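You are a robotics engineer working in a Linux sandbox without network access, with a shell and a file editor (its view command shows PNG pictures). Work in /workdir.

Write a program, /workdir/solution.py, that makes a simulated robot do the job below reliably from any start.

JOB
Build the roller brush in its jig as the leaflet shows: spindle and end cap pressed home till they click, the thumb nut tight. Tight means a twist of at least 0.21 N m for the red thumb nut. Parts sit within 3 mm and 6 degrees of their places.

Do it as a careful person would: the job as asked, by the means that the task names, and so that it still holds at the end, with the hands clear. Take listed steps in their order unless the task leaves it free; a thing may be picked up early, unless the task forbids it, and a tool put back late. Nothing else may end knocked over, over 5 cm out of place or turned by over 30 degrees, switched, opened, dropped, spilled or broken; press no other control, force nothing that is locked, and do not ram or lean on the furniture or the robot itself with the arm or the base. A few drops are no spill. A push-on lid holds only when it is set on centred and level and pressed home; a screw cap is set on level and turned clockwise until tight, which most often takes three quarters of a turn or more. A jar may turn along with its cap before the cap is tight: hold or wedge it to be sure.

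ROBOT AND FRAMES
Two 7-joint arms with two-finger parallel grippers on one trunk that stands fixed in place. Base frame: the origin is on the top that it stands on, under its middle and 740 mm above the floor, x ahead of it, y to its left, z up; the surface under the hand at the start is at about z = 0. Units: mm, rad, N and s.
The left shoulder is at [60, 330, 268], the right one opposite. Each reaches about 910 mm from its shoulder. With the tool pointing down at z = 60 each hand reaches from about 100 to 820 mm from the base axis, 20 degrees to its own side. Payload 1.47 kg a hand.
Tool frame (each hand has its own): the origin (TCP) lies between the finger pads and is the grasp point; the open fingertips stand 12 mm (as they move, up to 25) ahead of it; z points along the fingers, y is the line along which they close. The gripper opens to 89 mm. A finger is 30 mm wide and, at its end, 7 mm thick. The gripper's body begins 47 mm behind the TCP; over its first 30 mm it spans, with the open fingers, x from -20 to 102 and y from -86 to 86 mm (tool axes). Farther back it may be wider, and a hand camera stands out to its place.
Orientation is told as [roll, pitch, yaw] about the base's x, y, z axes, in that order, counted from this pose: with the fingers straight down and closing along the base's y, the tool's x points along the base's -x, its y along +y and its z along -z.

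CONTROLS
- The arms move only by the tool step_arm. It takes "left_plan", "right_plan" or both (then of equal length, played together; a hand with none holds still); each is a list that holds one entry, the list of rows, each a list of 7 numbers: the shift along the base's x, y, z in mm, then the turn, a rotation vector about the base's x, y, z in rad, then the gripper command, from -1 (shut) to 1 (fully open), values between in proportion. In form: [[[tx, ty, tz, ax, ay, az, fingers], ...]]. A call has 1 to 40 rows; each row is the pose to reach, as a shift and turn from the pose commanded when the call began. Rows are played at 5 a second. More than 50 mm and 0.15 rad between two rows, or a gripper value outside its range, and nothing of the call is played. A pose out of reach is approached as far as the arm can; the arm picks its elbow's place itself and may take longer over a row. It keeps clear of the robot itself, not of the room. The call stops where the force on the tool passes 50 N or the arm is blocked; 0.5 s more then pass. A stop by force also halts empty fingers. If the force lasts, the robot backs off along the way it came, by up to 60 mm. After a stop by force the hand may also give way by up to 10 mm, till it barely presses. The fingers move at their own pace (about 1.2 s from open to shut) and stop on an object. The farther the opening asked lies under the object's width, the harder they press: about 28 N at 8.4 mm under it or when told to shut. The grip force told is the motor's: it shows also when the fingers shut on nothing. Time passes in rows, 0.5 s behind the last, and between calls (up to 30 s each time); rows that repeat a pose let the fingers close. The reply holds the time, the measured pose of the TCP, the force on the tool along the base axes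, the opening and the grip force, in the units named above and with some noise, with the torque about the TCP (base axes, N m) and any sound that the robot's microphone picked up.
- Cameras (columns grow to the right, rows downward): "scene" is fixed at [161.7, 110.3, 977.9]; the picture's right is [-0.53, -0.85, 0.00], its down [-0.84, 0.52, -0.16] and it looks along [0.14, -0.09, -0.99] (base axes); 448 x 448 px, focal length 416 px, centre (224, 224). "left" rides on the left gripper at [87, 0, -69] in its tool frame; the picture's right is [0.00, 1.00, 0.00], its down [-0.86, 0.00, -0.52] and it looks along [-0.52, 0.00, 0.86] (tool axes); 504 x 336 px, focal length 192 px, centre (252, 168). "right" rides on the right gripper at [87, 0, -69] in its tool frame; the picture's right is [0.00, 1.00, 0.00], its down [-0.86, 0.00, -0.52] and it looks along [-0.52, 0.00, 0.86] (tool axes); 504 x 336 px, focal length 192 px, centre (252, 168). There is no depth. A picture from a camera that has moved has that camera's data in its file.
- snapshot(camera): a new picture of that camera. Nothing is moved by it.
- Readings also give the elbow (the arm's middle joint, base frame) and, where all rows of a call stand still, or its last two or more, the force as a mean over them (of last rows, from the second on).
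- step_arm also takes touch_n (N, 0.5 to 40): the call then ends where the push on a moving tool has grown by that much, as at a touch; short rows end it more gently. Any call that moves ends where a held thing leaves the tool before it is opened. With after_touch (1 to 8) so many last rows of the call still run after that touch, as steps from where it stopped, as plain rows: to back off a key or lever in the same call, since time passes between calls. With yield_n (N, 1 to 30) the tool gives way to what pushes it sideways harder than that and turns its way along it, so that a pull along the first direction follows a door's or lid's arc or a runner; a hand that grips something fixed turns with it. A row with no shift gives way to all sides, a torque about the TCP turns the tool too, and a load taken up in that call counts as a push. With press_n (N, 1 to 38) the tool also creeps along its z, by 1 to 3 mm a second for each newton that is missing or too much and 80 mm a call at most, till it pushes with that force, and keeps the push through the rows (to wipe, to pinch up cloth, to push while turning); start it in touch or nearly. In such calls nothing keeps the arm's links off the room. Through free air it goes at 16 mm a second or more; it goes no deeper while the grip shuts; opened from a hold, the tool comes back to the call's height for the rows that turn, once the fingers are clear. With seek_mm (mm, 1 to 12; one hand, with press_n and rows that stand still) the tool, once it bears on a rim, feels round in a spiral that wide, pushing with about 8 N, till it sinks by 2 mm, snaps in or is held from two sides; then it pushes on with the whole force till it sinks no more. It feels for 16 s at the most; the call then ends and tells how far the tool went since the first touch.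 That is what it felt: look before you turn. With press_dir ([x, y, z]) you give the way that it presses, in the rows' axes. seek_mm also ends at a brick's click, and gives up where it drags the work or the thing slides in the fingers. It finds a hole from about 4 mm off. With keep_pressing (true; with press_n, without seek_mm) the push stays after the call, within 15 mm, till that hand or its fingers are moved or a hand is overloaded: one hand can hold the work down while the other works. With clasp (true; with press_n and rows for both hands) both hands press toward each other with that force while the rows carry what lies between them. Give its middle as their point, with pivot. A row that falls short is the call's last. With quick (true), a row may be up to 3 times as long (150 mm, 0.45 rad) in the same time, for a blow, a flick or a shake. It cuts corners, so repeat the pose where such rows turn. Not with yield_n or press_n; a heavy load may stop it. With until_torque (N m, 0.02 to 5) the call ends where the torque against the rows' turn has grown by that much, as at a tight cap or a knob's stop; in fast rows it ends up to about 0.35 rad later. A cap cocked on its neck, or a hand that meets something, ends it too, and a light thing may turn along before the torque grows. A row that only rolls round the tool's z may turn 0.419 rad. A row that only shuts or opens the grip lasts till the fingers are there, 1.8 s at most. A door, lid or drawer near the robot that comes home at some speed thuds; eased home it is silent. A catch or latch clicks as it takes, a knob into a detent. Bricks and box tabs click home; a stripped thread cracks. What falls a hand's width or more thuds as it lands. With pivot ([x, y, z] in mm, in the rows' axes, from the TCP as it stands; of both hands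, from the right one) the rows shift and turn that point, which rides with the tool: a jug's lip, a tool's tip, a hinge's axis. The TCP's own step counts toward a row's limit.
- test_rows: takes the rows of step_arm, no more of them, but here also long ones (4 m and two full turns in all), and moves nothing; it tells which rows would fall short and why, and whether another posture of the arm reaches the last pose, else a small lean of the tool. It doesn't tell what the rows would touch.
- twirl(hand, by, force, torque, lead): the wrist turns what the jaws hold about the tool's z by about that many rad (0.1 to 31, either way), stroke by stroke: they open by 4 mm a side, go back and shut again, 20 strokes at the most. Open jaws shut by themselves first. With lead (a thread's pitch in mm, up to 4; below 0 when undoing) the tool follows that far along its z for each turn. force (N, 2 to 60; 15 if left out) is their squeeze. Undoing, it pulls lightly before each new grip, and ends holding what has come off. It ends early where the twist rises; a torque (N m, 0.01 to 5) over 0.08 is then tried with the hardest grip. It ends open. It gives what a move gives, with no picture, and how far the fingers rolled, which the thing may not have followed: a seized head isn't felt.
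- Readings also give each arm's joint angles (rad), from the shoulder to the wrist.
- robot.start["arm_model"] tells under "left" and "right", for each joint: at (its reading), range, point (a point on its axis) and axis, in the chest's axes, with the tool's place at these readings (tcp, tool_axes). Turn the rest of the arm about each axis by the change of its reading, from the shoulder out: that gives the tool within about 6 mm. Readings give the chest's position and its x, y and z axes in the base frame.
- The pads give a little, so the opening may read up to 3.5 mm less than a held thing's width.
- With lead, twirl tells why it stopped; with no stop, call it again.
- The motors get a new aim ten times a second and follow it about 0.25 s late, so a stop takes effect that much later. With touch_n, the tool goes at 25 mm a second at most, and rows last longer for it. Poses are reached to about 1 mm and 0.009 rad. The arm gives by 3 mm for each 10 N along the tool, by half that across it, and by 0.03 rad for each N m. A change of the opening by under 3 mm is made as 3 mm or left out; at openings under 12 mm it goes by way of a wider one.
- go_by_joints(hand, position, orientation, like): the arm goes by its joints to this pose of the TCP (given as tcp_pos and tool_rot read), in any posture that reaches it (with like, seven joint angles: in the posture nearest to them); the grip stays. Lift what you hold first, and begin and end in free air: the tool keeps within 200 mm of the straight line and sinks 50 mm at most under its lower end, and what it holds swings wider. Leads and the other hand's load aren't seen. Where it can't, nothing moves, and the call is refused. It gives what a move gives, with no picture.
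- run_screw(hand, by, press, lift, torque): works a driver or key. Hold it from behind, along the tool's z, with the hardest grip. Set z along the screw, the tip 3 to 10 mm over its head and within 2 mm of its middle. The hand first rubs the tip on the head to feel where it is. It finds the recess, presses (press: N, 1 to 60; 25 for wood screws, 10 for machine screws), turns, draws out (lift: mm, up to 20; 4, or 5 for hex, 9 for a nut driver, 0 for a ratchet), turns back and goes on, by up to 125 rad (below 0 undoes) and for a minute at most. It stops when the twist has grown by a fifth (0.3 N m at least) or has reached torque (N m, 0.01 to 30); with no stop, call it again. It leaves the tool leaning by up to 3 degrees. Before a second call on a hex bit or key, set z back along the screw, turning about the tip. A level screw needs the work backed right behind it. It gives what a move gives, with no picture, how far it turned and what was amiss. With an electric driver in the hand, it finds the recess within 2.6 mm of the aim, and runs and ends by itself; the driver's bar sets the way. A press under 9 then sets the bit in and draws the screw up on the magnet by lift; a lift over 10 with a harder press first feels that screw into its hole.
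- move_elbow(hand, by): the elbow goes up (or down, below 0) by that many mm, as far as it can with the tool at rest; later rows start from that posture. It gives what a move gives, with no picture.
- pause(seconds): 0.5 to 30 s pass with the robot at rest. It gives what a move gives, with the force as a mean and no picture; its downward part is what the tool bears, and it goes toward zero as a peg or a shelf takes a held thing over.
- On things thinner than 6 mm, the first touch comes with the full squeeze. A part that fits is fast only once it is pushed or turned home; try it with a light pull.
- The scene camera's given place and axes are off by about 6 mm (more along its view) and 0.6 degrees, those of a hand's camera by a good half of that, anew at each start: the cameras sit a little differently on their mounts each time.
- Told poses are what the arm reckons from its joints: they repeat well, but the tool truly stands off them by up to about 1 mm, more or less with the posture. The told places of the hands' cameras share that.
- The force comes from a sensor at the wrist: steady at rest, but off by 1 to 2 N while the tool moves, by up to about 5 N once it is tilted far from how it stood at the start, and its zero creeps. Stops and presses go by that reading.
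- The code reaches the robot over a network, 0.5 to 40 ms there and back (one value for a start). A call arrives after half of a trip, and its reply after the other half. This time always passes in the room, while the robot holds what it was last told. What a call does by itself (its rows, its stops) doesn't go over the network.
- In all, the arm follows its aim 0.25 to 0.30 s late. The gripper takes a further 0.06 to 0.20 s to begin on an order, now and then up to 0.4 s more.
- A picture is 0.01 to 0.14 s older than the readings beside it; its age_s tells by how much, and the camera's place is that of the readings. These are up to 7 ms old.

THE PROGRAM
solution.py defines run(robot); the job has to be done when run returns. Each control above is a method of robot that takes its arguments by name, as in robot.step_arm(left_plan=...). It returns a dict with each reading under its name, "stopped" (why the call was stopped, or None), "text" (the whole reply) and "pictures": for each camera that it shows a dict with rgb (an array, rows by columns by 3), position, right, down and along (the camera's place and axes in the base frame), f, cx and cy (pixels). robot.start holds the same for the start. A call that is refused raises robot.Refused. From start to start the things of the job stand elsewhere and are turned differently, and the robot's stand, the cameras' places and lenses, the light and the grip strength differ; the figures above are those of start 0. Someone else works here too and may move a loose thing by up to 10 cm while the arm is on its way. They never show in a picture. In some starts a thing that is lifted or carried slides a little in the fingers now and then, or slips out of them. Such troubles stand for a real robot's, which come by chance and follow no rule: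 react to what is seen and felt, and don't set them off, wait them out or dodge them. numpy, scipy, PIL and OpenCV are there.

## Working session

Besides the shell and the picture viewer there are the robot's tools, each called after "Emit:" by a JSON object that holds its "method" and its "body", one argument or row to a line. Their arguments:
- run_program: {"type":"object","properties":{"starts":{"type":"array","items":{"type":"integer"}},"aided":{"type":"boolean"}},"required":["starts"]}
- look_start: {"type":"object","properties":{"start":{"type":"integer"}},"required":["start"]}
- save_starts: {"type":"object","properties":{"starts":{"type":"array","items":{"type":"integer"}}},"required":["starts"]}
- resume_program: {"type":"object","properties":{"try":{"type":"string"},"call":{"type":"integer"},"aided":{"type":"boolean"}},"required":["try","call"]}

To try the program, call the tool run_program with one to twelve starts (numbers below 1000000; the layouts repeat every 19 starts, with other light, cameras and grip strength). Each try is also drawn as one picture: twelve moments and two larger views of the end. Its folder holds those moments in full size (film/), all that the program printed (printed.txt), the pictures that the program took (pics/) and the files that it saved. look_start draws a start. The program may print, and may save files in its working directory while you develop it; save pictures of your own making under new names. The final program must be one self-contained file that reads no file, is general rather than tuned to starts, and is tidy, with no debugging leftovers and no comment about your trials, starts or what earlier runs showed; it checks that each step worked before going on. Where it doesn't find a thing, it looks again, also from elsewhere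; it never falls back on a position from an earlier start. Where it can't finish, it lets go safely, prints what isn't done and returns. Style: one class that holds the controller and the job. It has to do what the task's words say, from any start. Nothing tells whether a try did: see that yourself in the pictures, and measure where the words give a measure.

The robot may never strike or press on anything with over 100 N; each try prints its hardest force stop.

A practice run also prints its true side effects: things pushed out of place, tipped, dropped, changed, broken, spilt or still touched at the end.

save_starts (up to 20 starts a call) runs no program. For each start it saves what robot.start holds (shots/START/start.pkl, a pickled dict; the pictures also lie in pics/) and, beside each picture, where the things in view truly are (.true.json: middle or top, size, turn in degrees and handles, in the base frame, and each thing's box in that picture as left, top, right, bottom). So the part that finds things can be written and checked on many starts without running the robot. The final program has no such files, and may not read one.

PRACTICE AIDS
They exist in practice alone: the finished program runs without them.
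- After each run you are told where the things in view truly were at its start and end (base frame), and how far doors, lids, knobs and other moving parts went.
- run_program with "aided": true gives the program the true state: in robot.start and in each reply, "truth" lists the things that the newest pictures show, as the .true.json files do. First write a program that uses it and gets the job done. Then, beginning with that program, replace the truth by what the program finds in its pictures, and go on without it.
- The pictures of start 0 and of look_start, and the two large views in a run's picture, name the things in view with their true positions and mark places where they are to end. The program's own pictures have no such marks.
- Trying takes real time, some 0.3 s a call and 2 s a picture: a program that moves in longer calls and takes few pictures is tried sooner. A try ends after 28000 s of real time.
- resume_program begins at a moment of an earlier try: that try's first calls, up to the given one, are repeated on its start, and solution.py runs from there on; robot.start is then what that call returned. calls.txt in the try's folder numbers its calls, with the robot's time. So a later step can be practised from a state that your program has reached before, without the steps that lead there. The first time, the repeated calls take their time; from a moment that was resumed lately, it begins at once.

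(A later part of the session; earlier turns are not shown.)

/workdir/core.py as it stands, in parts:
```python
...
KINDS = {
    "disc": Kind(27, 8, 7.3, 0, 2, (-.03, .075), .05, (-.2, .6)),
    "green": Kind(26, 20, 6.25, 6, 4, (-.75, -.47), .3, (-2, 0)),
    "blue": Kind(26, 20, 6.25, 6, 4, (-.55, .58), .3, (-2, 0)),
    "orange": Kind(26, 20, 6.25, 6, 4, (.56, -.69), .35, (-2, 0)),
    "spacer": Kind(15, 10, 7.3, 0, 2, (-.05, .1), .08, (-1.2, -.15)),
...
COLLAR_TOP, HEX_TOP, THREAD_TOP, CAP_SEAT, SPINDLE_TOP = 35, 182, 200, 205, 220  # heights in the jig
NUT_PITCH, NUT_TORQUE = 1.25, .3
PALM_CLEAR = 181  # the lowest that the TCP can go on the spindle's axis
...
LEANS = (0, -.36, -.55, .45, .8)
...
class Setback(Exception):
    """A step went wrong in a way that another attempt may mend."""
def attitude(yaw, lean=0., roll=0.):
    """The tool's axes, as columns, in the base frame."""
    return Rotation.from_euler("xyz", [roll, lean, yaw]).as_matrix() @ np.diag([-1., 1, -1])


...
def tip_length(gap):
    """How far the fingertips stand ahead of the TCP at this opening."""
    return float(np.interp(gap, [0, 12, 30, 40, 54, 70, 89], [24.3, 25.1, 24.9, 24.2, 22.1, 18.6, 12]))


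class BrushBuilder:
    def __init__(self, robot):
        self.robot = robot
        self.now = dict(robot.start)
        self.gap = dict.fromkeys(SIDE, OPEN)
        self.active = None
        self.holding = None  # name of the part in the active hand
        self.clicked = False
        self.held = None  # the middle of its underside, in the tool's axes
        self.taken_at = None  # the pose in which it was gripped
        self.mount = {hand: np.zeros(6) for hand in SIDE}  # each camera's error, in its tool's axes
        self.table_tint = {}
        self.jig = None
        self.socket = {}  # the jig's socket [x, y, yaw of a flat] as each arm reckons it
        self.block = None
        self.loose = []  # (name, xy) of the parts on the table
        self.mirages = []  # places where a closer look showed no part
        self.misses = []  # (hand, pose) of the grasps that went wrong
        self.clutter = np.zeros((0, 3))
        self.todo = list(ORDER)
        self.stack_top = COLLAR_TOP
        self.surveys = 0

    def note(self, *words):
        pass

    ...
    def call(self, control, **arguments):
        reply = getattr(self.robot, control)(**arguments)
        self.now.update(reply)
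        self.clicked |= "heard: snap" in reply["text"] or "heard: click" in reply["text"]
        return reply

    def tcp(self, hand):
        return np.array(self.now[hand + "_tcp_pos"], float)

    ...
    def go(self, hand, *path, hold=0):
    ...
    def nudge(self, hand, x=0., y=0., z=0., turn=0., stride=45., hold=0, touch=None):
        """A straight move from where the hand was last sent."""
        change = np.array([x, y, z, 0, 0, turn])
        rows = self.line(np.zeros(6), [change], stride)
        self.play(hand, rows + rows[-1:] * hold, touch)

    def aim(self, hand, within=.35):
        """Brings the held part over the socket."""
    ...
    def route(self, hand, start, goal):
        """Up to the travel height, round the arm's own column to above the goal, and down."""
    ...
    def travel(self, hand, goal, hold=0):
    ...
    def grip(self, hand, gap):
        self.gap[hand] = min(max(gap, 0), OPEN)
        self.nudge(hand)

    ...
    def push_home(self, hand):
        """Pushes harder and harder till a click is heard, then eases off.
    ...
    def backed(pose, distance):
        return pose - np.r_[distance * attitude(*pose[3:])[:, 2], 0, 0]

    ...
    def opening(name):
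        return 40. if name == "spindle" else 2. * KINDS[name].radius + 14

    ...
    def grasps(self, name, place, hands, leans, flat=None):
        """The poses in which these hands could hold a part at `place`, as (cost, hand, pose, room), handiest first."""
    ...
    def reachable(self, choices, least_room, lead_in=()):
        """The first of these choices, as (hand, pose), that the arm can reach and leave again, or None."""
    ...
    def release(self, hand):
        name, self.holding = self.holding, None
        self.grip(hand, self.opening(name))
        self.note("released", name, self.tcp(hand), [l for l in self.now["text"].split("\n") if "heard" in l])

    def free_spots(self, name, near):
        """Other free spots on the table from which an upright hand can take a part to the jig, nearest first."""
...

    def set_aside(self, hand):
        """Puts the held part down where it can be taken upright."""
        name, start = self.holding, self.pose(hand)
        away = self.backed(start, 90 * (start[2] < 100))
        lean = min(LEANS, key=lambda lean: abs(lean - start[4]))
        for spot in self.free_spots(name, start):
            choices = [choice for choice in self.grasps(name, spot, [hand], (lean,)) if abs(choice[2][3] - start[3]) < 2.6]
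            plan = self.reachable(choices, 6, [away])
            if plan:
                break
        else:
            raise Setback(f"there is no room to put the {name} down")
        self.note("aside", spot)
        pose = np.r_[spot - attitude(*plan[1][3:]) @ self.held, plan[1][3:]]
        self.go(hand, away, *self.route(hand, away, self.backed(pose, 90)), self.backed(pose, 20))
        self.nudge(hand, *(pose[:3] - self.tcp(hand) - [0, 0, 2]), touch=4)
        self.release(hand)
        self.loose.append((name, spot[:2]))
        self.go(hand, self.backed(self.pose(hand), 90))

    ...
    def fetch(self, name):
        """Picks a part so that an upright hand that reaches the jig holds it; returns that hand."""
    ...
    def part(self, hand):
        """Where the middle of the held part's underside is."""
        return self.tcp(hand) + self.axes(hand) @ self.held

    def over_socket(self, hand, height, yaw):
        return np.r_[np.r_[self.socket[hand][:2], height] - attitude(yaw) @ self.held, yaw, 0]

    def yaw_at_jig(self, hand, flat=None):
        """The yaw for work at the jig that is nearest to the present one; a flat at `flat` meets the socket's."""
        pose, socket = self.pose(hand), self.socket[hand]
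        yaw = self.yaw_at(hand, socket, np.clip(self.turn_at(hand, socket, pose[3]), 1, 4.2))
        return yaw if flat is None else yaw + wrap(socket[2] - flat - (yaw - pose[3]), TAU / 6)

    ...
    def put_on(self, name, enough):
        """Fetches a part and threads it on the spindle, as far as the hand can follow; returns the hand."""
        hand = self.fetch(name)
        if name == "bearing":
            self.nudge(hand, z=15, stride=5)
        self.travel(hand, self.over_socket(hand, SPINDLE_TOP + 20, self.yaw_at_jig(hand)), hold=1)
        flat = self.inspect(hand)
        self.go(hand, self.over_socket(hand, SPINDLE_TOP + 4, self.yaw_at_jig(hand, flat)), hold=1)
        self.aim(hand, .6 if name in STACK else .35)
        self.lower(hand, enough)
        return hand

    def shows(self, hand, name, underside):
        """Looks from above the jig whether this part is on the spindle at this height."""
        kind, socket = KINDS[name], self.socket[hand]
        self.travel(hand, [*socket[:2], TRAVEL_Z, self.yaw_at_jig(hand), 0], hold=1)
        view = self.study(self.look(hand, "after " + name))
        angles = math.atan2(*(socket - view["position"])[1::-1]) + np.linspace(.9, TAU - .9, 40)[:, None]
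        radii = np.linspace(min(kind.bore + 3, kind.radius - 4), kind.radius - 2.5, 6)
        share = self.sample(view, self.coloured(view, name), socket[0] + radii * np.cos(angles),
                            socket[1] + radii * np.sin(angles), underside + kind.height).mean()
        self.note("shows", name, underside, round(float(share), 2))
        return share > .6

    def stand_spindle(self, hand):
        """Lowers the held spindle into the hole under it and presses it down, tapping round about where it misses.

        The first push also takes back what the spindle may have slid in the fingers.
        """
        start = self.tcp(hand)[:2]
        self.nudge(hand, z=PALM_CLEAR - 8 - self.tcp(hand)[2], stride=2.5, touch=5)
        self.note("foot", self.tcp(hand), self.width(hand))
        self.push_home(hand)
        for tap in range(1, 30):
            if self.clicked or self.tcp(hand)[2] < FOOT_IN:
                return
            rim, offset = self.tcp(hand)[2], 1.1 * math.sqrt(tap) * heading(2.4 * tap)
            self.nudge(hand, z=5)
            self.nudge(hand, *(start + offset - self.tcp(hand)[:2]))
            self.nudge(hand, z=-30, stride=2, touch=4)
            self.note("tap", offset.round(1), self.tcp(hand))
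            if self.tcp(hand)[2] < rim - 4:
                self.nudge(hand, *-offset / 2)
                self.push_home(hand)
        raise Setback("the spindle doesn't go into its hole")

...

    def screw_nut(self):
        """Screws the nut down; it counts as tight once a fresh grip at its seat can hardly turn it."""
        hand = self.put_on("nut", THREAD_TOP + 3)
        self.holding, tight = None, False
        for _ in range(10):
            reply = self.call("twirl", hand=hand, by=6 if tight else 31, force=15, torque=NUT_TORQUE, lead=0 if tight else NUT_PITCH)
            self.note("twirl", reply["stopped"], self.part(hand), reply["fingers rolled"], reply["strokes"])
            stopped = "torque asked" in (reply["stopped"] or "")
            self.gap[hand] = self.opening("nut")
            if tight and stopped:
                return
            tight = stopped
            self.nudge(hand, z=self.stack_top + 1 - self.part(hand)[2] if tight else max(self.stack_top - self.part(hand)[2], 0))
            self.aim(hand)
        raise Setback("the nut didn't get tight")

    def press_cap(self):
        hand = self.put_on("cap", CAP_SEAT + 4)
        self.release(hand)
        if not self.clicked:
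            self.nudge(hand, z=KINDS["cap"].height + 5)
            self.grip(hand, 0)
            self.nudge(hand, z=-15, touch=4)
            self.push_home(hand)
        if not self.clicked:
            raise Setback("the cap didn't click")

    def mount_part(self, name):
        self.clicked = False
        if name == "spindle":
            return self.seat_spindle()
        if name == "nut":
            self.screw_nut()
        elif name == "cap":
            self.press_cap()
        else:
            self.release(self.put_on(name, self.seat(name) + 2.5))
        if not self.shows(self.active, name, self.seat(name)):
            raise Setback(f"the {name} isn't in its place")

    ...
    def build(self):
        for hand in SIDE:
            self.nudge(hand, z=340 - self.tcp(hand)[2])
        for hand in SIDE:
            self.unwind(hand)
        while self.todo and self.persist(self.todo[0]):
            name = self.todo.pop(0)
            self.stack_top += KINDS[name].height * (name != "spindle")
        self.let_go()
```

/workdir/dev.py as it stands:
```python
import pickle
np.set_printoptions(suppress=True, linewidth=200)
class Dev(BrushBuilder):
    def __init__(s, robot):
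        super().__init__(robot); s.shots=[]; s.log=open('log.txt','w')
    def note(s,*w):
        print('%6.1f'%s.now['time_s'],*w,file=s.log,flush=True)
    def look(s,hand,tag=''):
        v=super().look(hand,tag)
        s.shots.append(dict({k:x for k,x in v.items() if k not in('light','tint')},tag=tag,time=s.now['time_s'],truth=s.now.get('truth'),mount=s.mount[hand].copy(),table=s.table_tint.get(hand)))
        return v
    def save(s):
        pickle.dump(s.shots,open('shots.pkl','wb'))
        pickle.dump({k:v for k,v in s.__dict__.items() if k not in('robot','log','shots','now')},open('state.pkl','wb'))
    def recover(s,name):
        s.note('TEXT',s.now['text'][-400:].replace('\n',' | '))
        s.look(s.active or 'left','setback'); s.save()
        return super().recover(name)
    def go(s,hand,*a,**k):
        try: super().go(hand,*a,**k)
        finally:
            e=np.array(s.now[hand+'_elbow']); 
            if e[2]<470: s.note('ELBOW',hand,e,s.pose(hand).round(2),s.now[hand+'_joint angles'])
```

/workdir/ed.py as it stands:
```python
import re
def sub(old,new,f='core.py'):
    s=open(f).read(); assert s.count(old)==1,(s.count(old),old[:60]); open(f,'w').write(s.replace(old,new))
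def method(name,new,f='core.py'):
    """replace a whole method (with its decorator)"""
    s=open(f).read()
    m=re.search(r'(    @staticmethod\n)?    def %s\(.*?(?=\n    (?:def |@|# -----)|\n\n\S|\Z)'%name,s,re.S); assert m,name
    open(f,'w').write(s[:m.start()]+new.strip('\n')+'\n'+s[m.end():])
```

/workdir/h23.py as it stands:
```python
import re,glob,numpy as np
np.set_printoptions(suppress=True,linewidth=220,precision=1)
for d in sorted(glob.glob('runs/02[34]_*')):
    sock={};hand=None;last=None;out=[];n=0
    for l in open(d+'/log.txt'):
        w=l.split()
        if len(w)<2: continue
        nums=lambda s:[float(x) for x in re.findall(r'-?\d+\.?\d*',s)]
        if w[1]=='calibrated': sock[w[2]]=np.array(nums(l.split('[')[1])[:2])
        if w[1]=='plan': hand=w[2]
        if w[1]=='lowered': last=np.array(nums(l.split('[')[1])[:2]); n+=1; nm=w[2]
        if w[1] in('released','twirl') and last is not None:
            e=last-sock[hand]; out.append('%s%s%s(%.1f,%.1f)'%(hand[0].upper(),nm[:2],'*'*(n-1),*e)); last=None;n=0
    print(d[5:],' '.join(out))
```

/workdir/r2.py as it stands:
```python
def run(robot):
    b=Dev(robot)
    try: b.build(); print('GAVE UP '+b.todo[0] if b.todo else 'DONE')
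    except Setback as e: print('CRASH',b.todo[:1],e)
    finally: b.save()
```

Emit:
{"method": "resume_program", "body": {
  "try": "033_start71",
  "call": 293,
  "aided": true
}}

```text
start 71: the program ran to its end; ended at 576 s after 13 calls; force stops 0; side effects: none; picture: runs/034_start71/film.png
truly, at the start (base frame, mm): guard disc middle [143.0, 619.0, 4.0], turned -66.0 degrees; green bristle ring middle [174.0, 439.0, 10.0], turned -109.0 degrees; brush spacer middle [136.0, 143.0, 5.0], turned -64.0 degrees; blue bristle ring middle [385.0, 421.0, 10.0], turned 134.0 degrees; brush spacer middle [476.0, 274.0, 5.0], turned 102.0 degrees; orange fin ring middle [270.0, 496.0, 10.0], turned 81.0 degrees; brush spacer middle [231.0, 206.0, 5.0], turned 20.0 degrees; blue bristle ring middle [481.0, 382.0, 10.0], turned -69.0 degrees; brush spacer middle [493.0, 210.0, 5.0], turned 106.0 degrees; green bristle ring middle [551.0, 604.0, 10.0], turned -111.0 degrees; guard disc middle [429.0, 577.0, 4.0], turned 109.0 degrees; ball bearing middle [361.0, 108.0, 40.0], turned -103.0 degrees; brush spindle middle [348.0, 50.0, 112.0], turned -103.0 degrees; red thumb nut middle [182.0, 212.0, 6.0], turned -2.0 degrees; black end cap middle [261.0, 342.0, 10.0], turned 24.0 degrees; dip tube middle [465.0, -50.0, 71.0], turned -90.0 degrees
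truly, at the end (base frame, mm): guard disc middle [360.0, 310.0, 187.0], turned -66.0 degrees; green bristle ring middle [360.0, 310.0, 53.0], turned -90.0 degrees; brush spacer middle [360.0, 310.0, 158.0], turned -10.0 degrees; blue bristle ring middle [360.0, 310.0, 83.0], turned 146.0 degrees; brush spacer middle [360.0, 310.0, 68.0], turned 120.0 degrees; orange fin ring middle [360.0, 310.0, 113.0], turned 88.0 degrees; brush spacer middle [360.0, 310.0, 98.0], turned 61.0 degrees; blue bristle ring middle [360.0, 310.0, 143.0], turned -151.0 degrees; brush spacer middle [360.0, 310.0, 128.0], turned 134.0 degrees; green bristle ring middle [360.0, 310.0, 173.0], turned -90.0 degrees; guard disc middle [360.0, 310.0, 39.0], turned 116.0 degrees; ball bearing middle [361.0, 108.0, 40.0], turned -103.0 degrees; brush spindle middle [360.0, 310.0, 114.0], turned -90.0 degrees; red thumb nut middle [360.0, 310.0, 198.0], turned 121.0 degrees; black end cap middle [261.0, 342.0, 10.0], turned 24.0 degrees; spindle block middle [354.0, 74.0, 21.0], turned -103.0 degrees
start 431.6 [361.3 310.3 225.9] [0.005 0.005 0.936] 26.8 [-0.7, 0.9, 0.9] [-0.1, -0.09, -0.01] [([198.0, 210.0], 39.0, 0)]
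None 4.992 4
tw 460.0 [360.2 310.3 225.8] [ 0.007 -0.007  2.225] 41.1 [-0.7, 0.5, 0.1] [-0.07, -0.09, -0.01] [([197.0, 209.0], 111.0, 0)]
None 4.992 3
tw 480.1 [360.6 309.6 225.7] [0.011 0.009 0.37 ] 41.1 [-0.8, 0.2, 0.1] [-0.02, -0.1, -0.01] [([196.0, 208.0], -175.0, 0)]
None 4.992 3
tw 508.5 [361.  309.6 225.9] [ 0.018 -0.009  1.674] 41.1 [-1.0, 0.4, 0.4] [-0.06, -0.13, 0.0] [([195.0, 207.0], -101.0, 0)]
None 4.992 3
tw 528.4 [361.  309.6 225.4] [ 0.004  0.019 -0.19 ] 41.1 [-0.8, 0.5, 0.2] [-0.07, -0.09, 0.01] [([194.0, 206.0], -27.0, 0)]
None 4.992 3
tw 556.1 [361.5 309.6 225.6] [0.028 0.    1.109] 41.1 [-1.1, 0.5, 0.6] [-0.07, -0.13, 0.0] [([193.0, 205.0], 47.0, 0)]
None 4.992 3
tw 576.1 [360.9 309.  226.2] [-0.005  0.028 -0.743] 41.1 [-0.8, 0.4, 0.4] [-0.05, -0.09, 0.0] [([192.0, 204.0], 121.0, 0)]
```

```bash
cd /workdir && cat > e33.py <<'E'
from ed import *
sub('''        self.clicked = False
        self.held = None''','''        self.fitter = None  # the hand that has left the part in work on the spindle
        self.clicked = False
        self.held = None''')
method('set_aside','''
    def plan_aside(self, hand, away):
        """The nearest free spot to which the held part can be taken by way of `away`, and the pose there."""
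        lean = min(LEANS, key=lambda lean: abs(lean - away[4]))
        for spot in self.free_spots(self.holding, self.tcp(hand)):
            choices = [choice for choice in self.grasps(self.holding, spot, [hand], (lean,)) if abs(choice[2][3] - away[3]) < 2.6]
            plan = self.reachable(choices, 6, [away])
            if plan:
                self.note("aside", spot)
                return spot, np.r_[spot - attitude(*plan[1][3:]) @ self.held, plan[1][3:]]
        raise Setback(f"there is no room to put the {self.holding} down")

    def set_aside(self, hand):
        """Puts the held part down where it can be taken upright; a spot that proves to be taken is left."""
        for _ in range(3):
            away = self.backed(self.pose(hand), 90 * (self.tcp(hand)[2] < 100))
            spot, pose = self.plan_aside(hand, away)
            self.go(hand, away, *self.route(hand, away, self.backed(pose, 90)), self.backed(pose, 35))
            self.nudge(hand, *(pose[:3] - self.tcp(hand) - [0, 0, 2]), touch=4)
            if self.tcp(hand)[2] < pose[2] + 6:
                break
            self.clutter = np.vstack([self.clutter, spot + [0, 0, 20]])
        self.loose.append((self.holding, spot[:2]))
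        self.release(hand)
        self.go(hand, self.backed(self.pose(hand), 90))
''')
method('screw_nut','''
    def screw_nut(self):
        """Screws the nut down; it counts as tight once a fresh grip, too, is stopped by the torque."""
        hand = self.fitter = self.fitter or self.put_on("nut", THREAD_TOP + 3)
        stops = 0
        for _ in range(8):
            if not self.holding:
                self.gap[hand] = self.opening("nut")
                self.travel(hand, self.over_socket(hand, self.stack_top + 1.5, self.yaw_at_jig(hand)), hold=1)
                self.aim(hand, .6)
            self.holding, self.held = None, np.array([0, 0, KINDS["nut"].tips + tip_length(2 * KINDS["nut"].radius)])
            reply = self.call("twirl", hand=hand, by=31, force=15, torque=NUT_TORQUE, lead=NUT_PITCH)
            self.note("twirl", reply["stopped"], self.part(hand).round(1), reply["fingers rolled"], reply["strokes"])
            self.gap[hand] = self.opening("nut")
            stops = stops + 1 if "torque asked" in (reply["stopped"] or "") else 0
            if stops == 2:
                return
        raise Setback("the nut didn't get tight")
''')
method('press_cap','''
    def press_cap(self):
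        """Sets the cap on the bearing and presses it home with the shut fingertips."""
        hand = self.fitter = self.fitter or self.put_on("cap", CAP_SEAT + 4)
        if self.holding:
            self.release(hand)
        if not self.clicked:
            self.travel(hand, [*self.socket[hand][:2], SPINDLE_TOP + 45, self.yaw_at_jig(hand), 0])
            self.grip(hand, 0)
            self.nudge(hand, z=-25, stride=2.5, touch=4)
            self.push_home(hand)
        if not self.clicked:
            raise Setback("the cap didn't click")
''')
sub('''            self.stack_top += KINDS[name].height * (name != "spindle")
''','''            self.stack_top += KINDS[name].height * (name != "spindle")
            self.fitter, self.clicked = None, False
''')
sub('''    def mount_part(self, name):
        self.clicked = False
''','''    def mount_part(self, name):
''')
E
python3 e33.py; grep -A22 "released cap" runs/033_start59/log.txt | cut -c1-150;  grep -h " shows " runs/0{23,24,26,33}_*/log.txt | awk '{k=$3; if(!(k in m)||$5<m[k])m[k]=$5; n[k]++} END{for(k in m)print k,m[k],n[k]}'; grep -h -E " press [0-9]+ .*True" runs/033_*/log.txt | awk '{print ($1<300?"spindle":"cap"),$3}' | sort | uniq -c; grep -h -A3 " foot " runs/033_*/log.txt | grep foot; sed -i 's/runs\/02\[34\]_/runs\/033_/' h23.py; python3 h23.py | cut -c1-260
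```

```text
 621.4 released cap [358.8   9.9 234.6] []
 625.0 stopped stopped in row 1 (right hand): the force on the tool changed by as much as was asked; the commanded  [358.7   9.6 249.7] [0.2, -0.1, 0.
 626.4 press 8 [ 0. -0.] [359.1  10.  249.5] [-1.4 -0.9  8. ] False
 627.7 press 14 [-0.6 -0.5] [359.2  10.1 249.3] [-4.1 -3.4 15.8] False
 629.1 press 20 [-1.1 -1. ] [359.   10.  249.2] [-3.7 -3.9 20.7] False
 630.5 press 25 [-0.9 -1. ] [358.6   9.9 248.3] [-4.8 -3.6 26.2] True
 632.8 unloaded [358.1   9.1 248.6] [0.6 1.  3.6] True
 633.9 shows cap 205 1.0
orange 0.79 29
spacer 0.74 115
cap 0.9 26
nut 0.68 26
bearing 0.98 26
disc 1.0 57
blue 0.94 58
green 0.89 57
      4 cap 20
      3 cap 25
      1 cap 30
      1 spindle 14
      3 spindle 20
      3 spindle 25
      3 spindle 30
 124.3 foot [309.  110.1 181.4] 12.0
 127.3 foot [359.1  12.8 181. ] 12.0
 150.5 foot [358.7 162.5 182. ] 11.9
 140.5 foot [261.1 160.4 181.5] 12.0
 123.3 foot [259.2 160.3 181.2] 12.0
 128.4 foot [261.5 160.3 181.3] 12.0
 122.0 foot [309.4  61.6 181.1] 12.0
 123.5 foot [308.8 -37.  181.4] 12.2
  99.4 foot [359.2 307.8 181.6] 12.1
 141.4 foot [310.7 -39.6 180.5] 12.0
033_start58 Ldi(0.4,0.1) Lgr(0.1,-0.1) Lsp(-0.4,-0.4) Lbl(-0.6,-0.3) Rsp(-0.8,0.1) Lor(-0.2,-0.3) Lsp*(-0.6,-0.3) Lbl(0.3,0.1) Lsp*(-0.1,-0.1) Lgr(-0.0,-0.1) Rdi(-0.1,0.3) Rnu(0.2,0.1) Rbe(-0.2,0.3) Rca(-0.4,0.0)
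033_start59 Rdi(-0.6,0.0) Lgr(-0.8,0.2) Lsp*(-0.3,-0.5) Lbl(-0.2,-0.0) Lsp(-0.8,0.2) Lor(-0.1,0.3) Lsp(-0.0,-0.1) Rbl(-0.1,-0.2) Rsp(-0.3,0.7) Lgr(-0.0,0.5) Ldi(-0.2,-0.4) Lnu(0.4,0.3) Rbe(0.6,-0.2) Rca(-0.3,0.1)
033_start60 Rdi(-0.2,-0.2) Lgr(-0.0,0.3) Rsp(-0.3,0.2) Lbl(-0.2,-0.1) Lsp(0.1,-0.6) Lor*(0.4,0.1) Lsp(0.1,-0.3) Lbl(-0.4,-0.1) Lsp*(-0.5,-0.8) Lgr(-0.0,0.0) Rdi(-0.3,0.4) Rnu(0.2,0.2) Rbe(-0.3,0.0) Rca(-0.1,0.3)
033_start61 Rdi(-0.1,-0.3) Rgr(-0.1,-0.4) Lsp*(-1.6,-0.3) Lbl(0.1,-0.3) Lsp*(-0.4,-1.3) Lor(0.8,0.1) Rsp(-0.2,0.0) Lbl(-0.0,0.1) Lsp*(-0.7,-0.8) Lgr(-0.5,-0.3) Ldi(-0.2,-0.3)
033_start62 Ldi(-0.4,0.1) Lgr(-0.1,-0.3) Rsp(-0.2,-0.1) Rbl(0.1,-0.4) Lsp(-0.3,-0.1) Lor(-0.2,0.1) Lsp(-0.1,-0.2) Lbl(-0.0,0.1) Lsp(-0.1,-0.3) Lgr(-0.1,0.2) Ldi(-0.3,-0.0) Lnu(-0.1,-0.4) Lbe(-0.1,-0.1) Lca(-0.3,-0.7)
033_start66 Ldi(-0.4,0.0) Lgr(-0.2,0.3) Rsp(-0.4,0.8) Rbl(0.5,0.2) Rsp(-0.4,0.4) Lor(-0.4,-0.2) Rsp(0.3,0.5) Lbl(-0.3,0.5) Rsp(0.2,0.5) Lgr(-0.3,-0.4) Ldi(0.3,-0.2) Lnu(0.3,0.0) Lbe(0.8,-0.5) Lca(0.1,0.3)
033_start68 Rdi*(0.5,-0.4) Lgr(-0.1,0.1) Lsp(-0.3,0.3) Lbl(-0.1,0.1) Lsp(-0.1,-0.1) Lor(-0.5,-0.3) Rsp(-0.1,0.0) Rbl(0.3,-0.5) Lsp(-0.4,-0.2) Lgr(-0.4,-0.1) Ldi(-0.1,0.1) Lnu(0.2,0.3) Lbe(0.9,-0.3) Rca(-0.4,0.6)
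033_start70 Rdi(-0.2,0.1) Lgr(-0.5,-0.1) Lsp(-0.3,-0.3) Lbl(0.1,-0.0) Rsp(-0.3,0.5) Lor*(-0.1,0.2) Rsp(0.3,0.2) Lbl(-0.5,0.3) Lsp(-0.0,0.2) Lgr(-0.3,0.2) Ldi(0.2,0.4) Rnu(0.4,0.2) Rbe(-0.3,-0.4) Rca(-0.3,0.2)
033_start71 Ldi(0.3,0.1) Lgr(-0.1,0.3) Lsp(0.1,-0.2) Lbl(0.7,0.2) Lsp(-0.4,0.2) Lor(0.4,0.6) Lsp(-0.4,-0.3) Lbl(-0.2,-0.2) Lsp(0.4,0.2) Lgr(0.1,0.2) Ldi(-0.2,-0.3) Lnu(0.3,-0.5)
033_start74 Rdi(-0.4,-0.4) Rgr(-0.1,-0.2) Rsp(-0.6,0.1) Rbl(-0.5,0.1) Lsp*(-0.5,-0.5) Lor(0.1,0.2) Rsp(-0.1,0.3) Rbl(-0.3,0.1) Rsp(-0.1,0.2) Rgr(-0.4,-0.0) Ldi(-0.4,0.0) Lnu(-0.0,-0.3) Rbe*(0.2,0.1) Lca(-0.7,-0.5)
```

```bash
cd /workdir && cat > e34.py <<'E'
from ed import *
sub("            self.fitter, self.clicked = None, False\n","            self.fitter = None\n")
sub('''        start = self.tcp(hand)[:2]
        self.nudge(hand, z=PALM_CLEAR''','''        start, self.clicked = self.tcp(hand)[:2], False
        self.nudge(hand, z=PALM_CLEAR''')
sub('''        hand = self.fetch(name)
        if name == "bearing":''','''        hand, self.clicked = self.fetch(name), False
        if name == "bearing":''')
sub("return share > .6","return share > .5")
E
python3 e34.py; cat core.py dev.py r2.py > solution.py && cp core.py old/core_035.py && python3 -m pyflakes core.py
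```

```text
python3.13: No module named pyflakes
```

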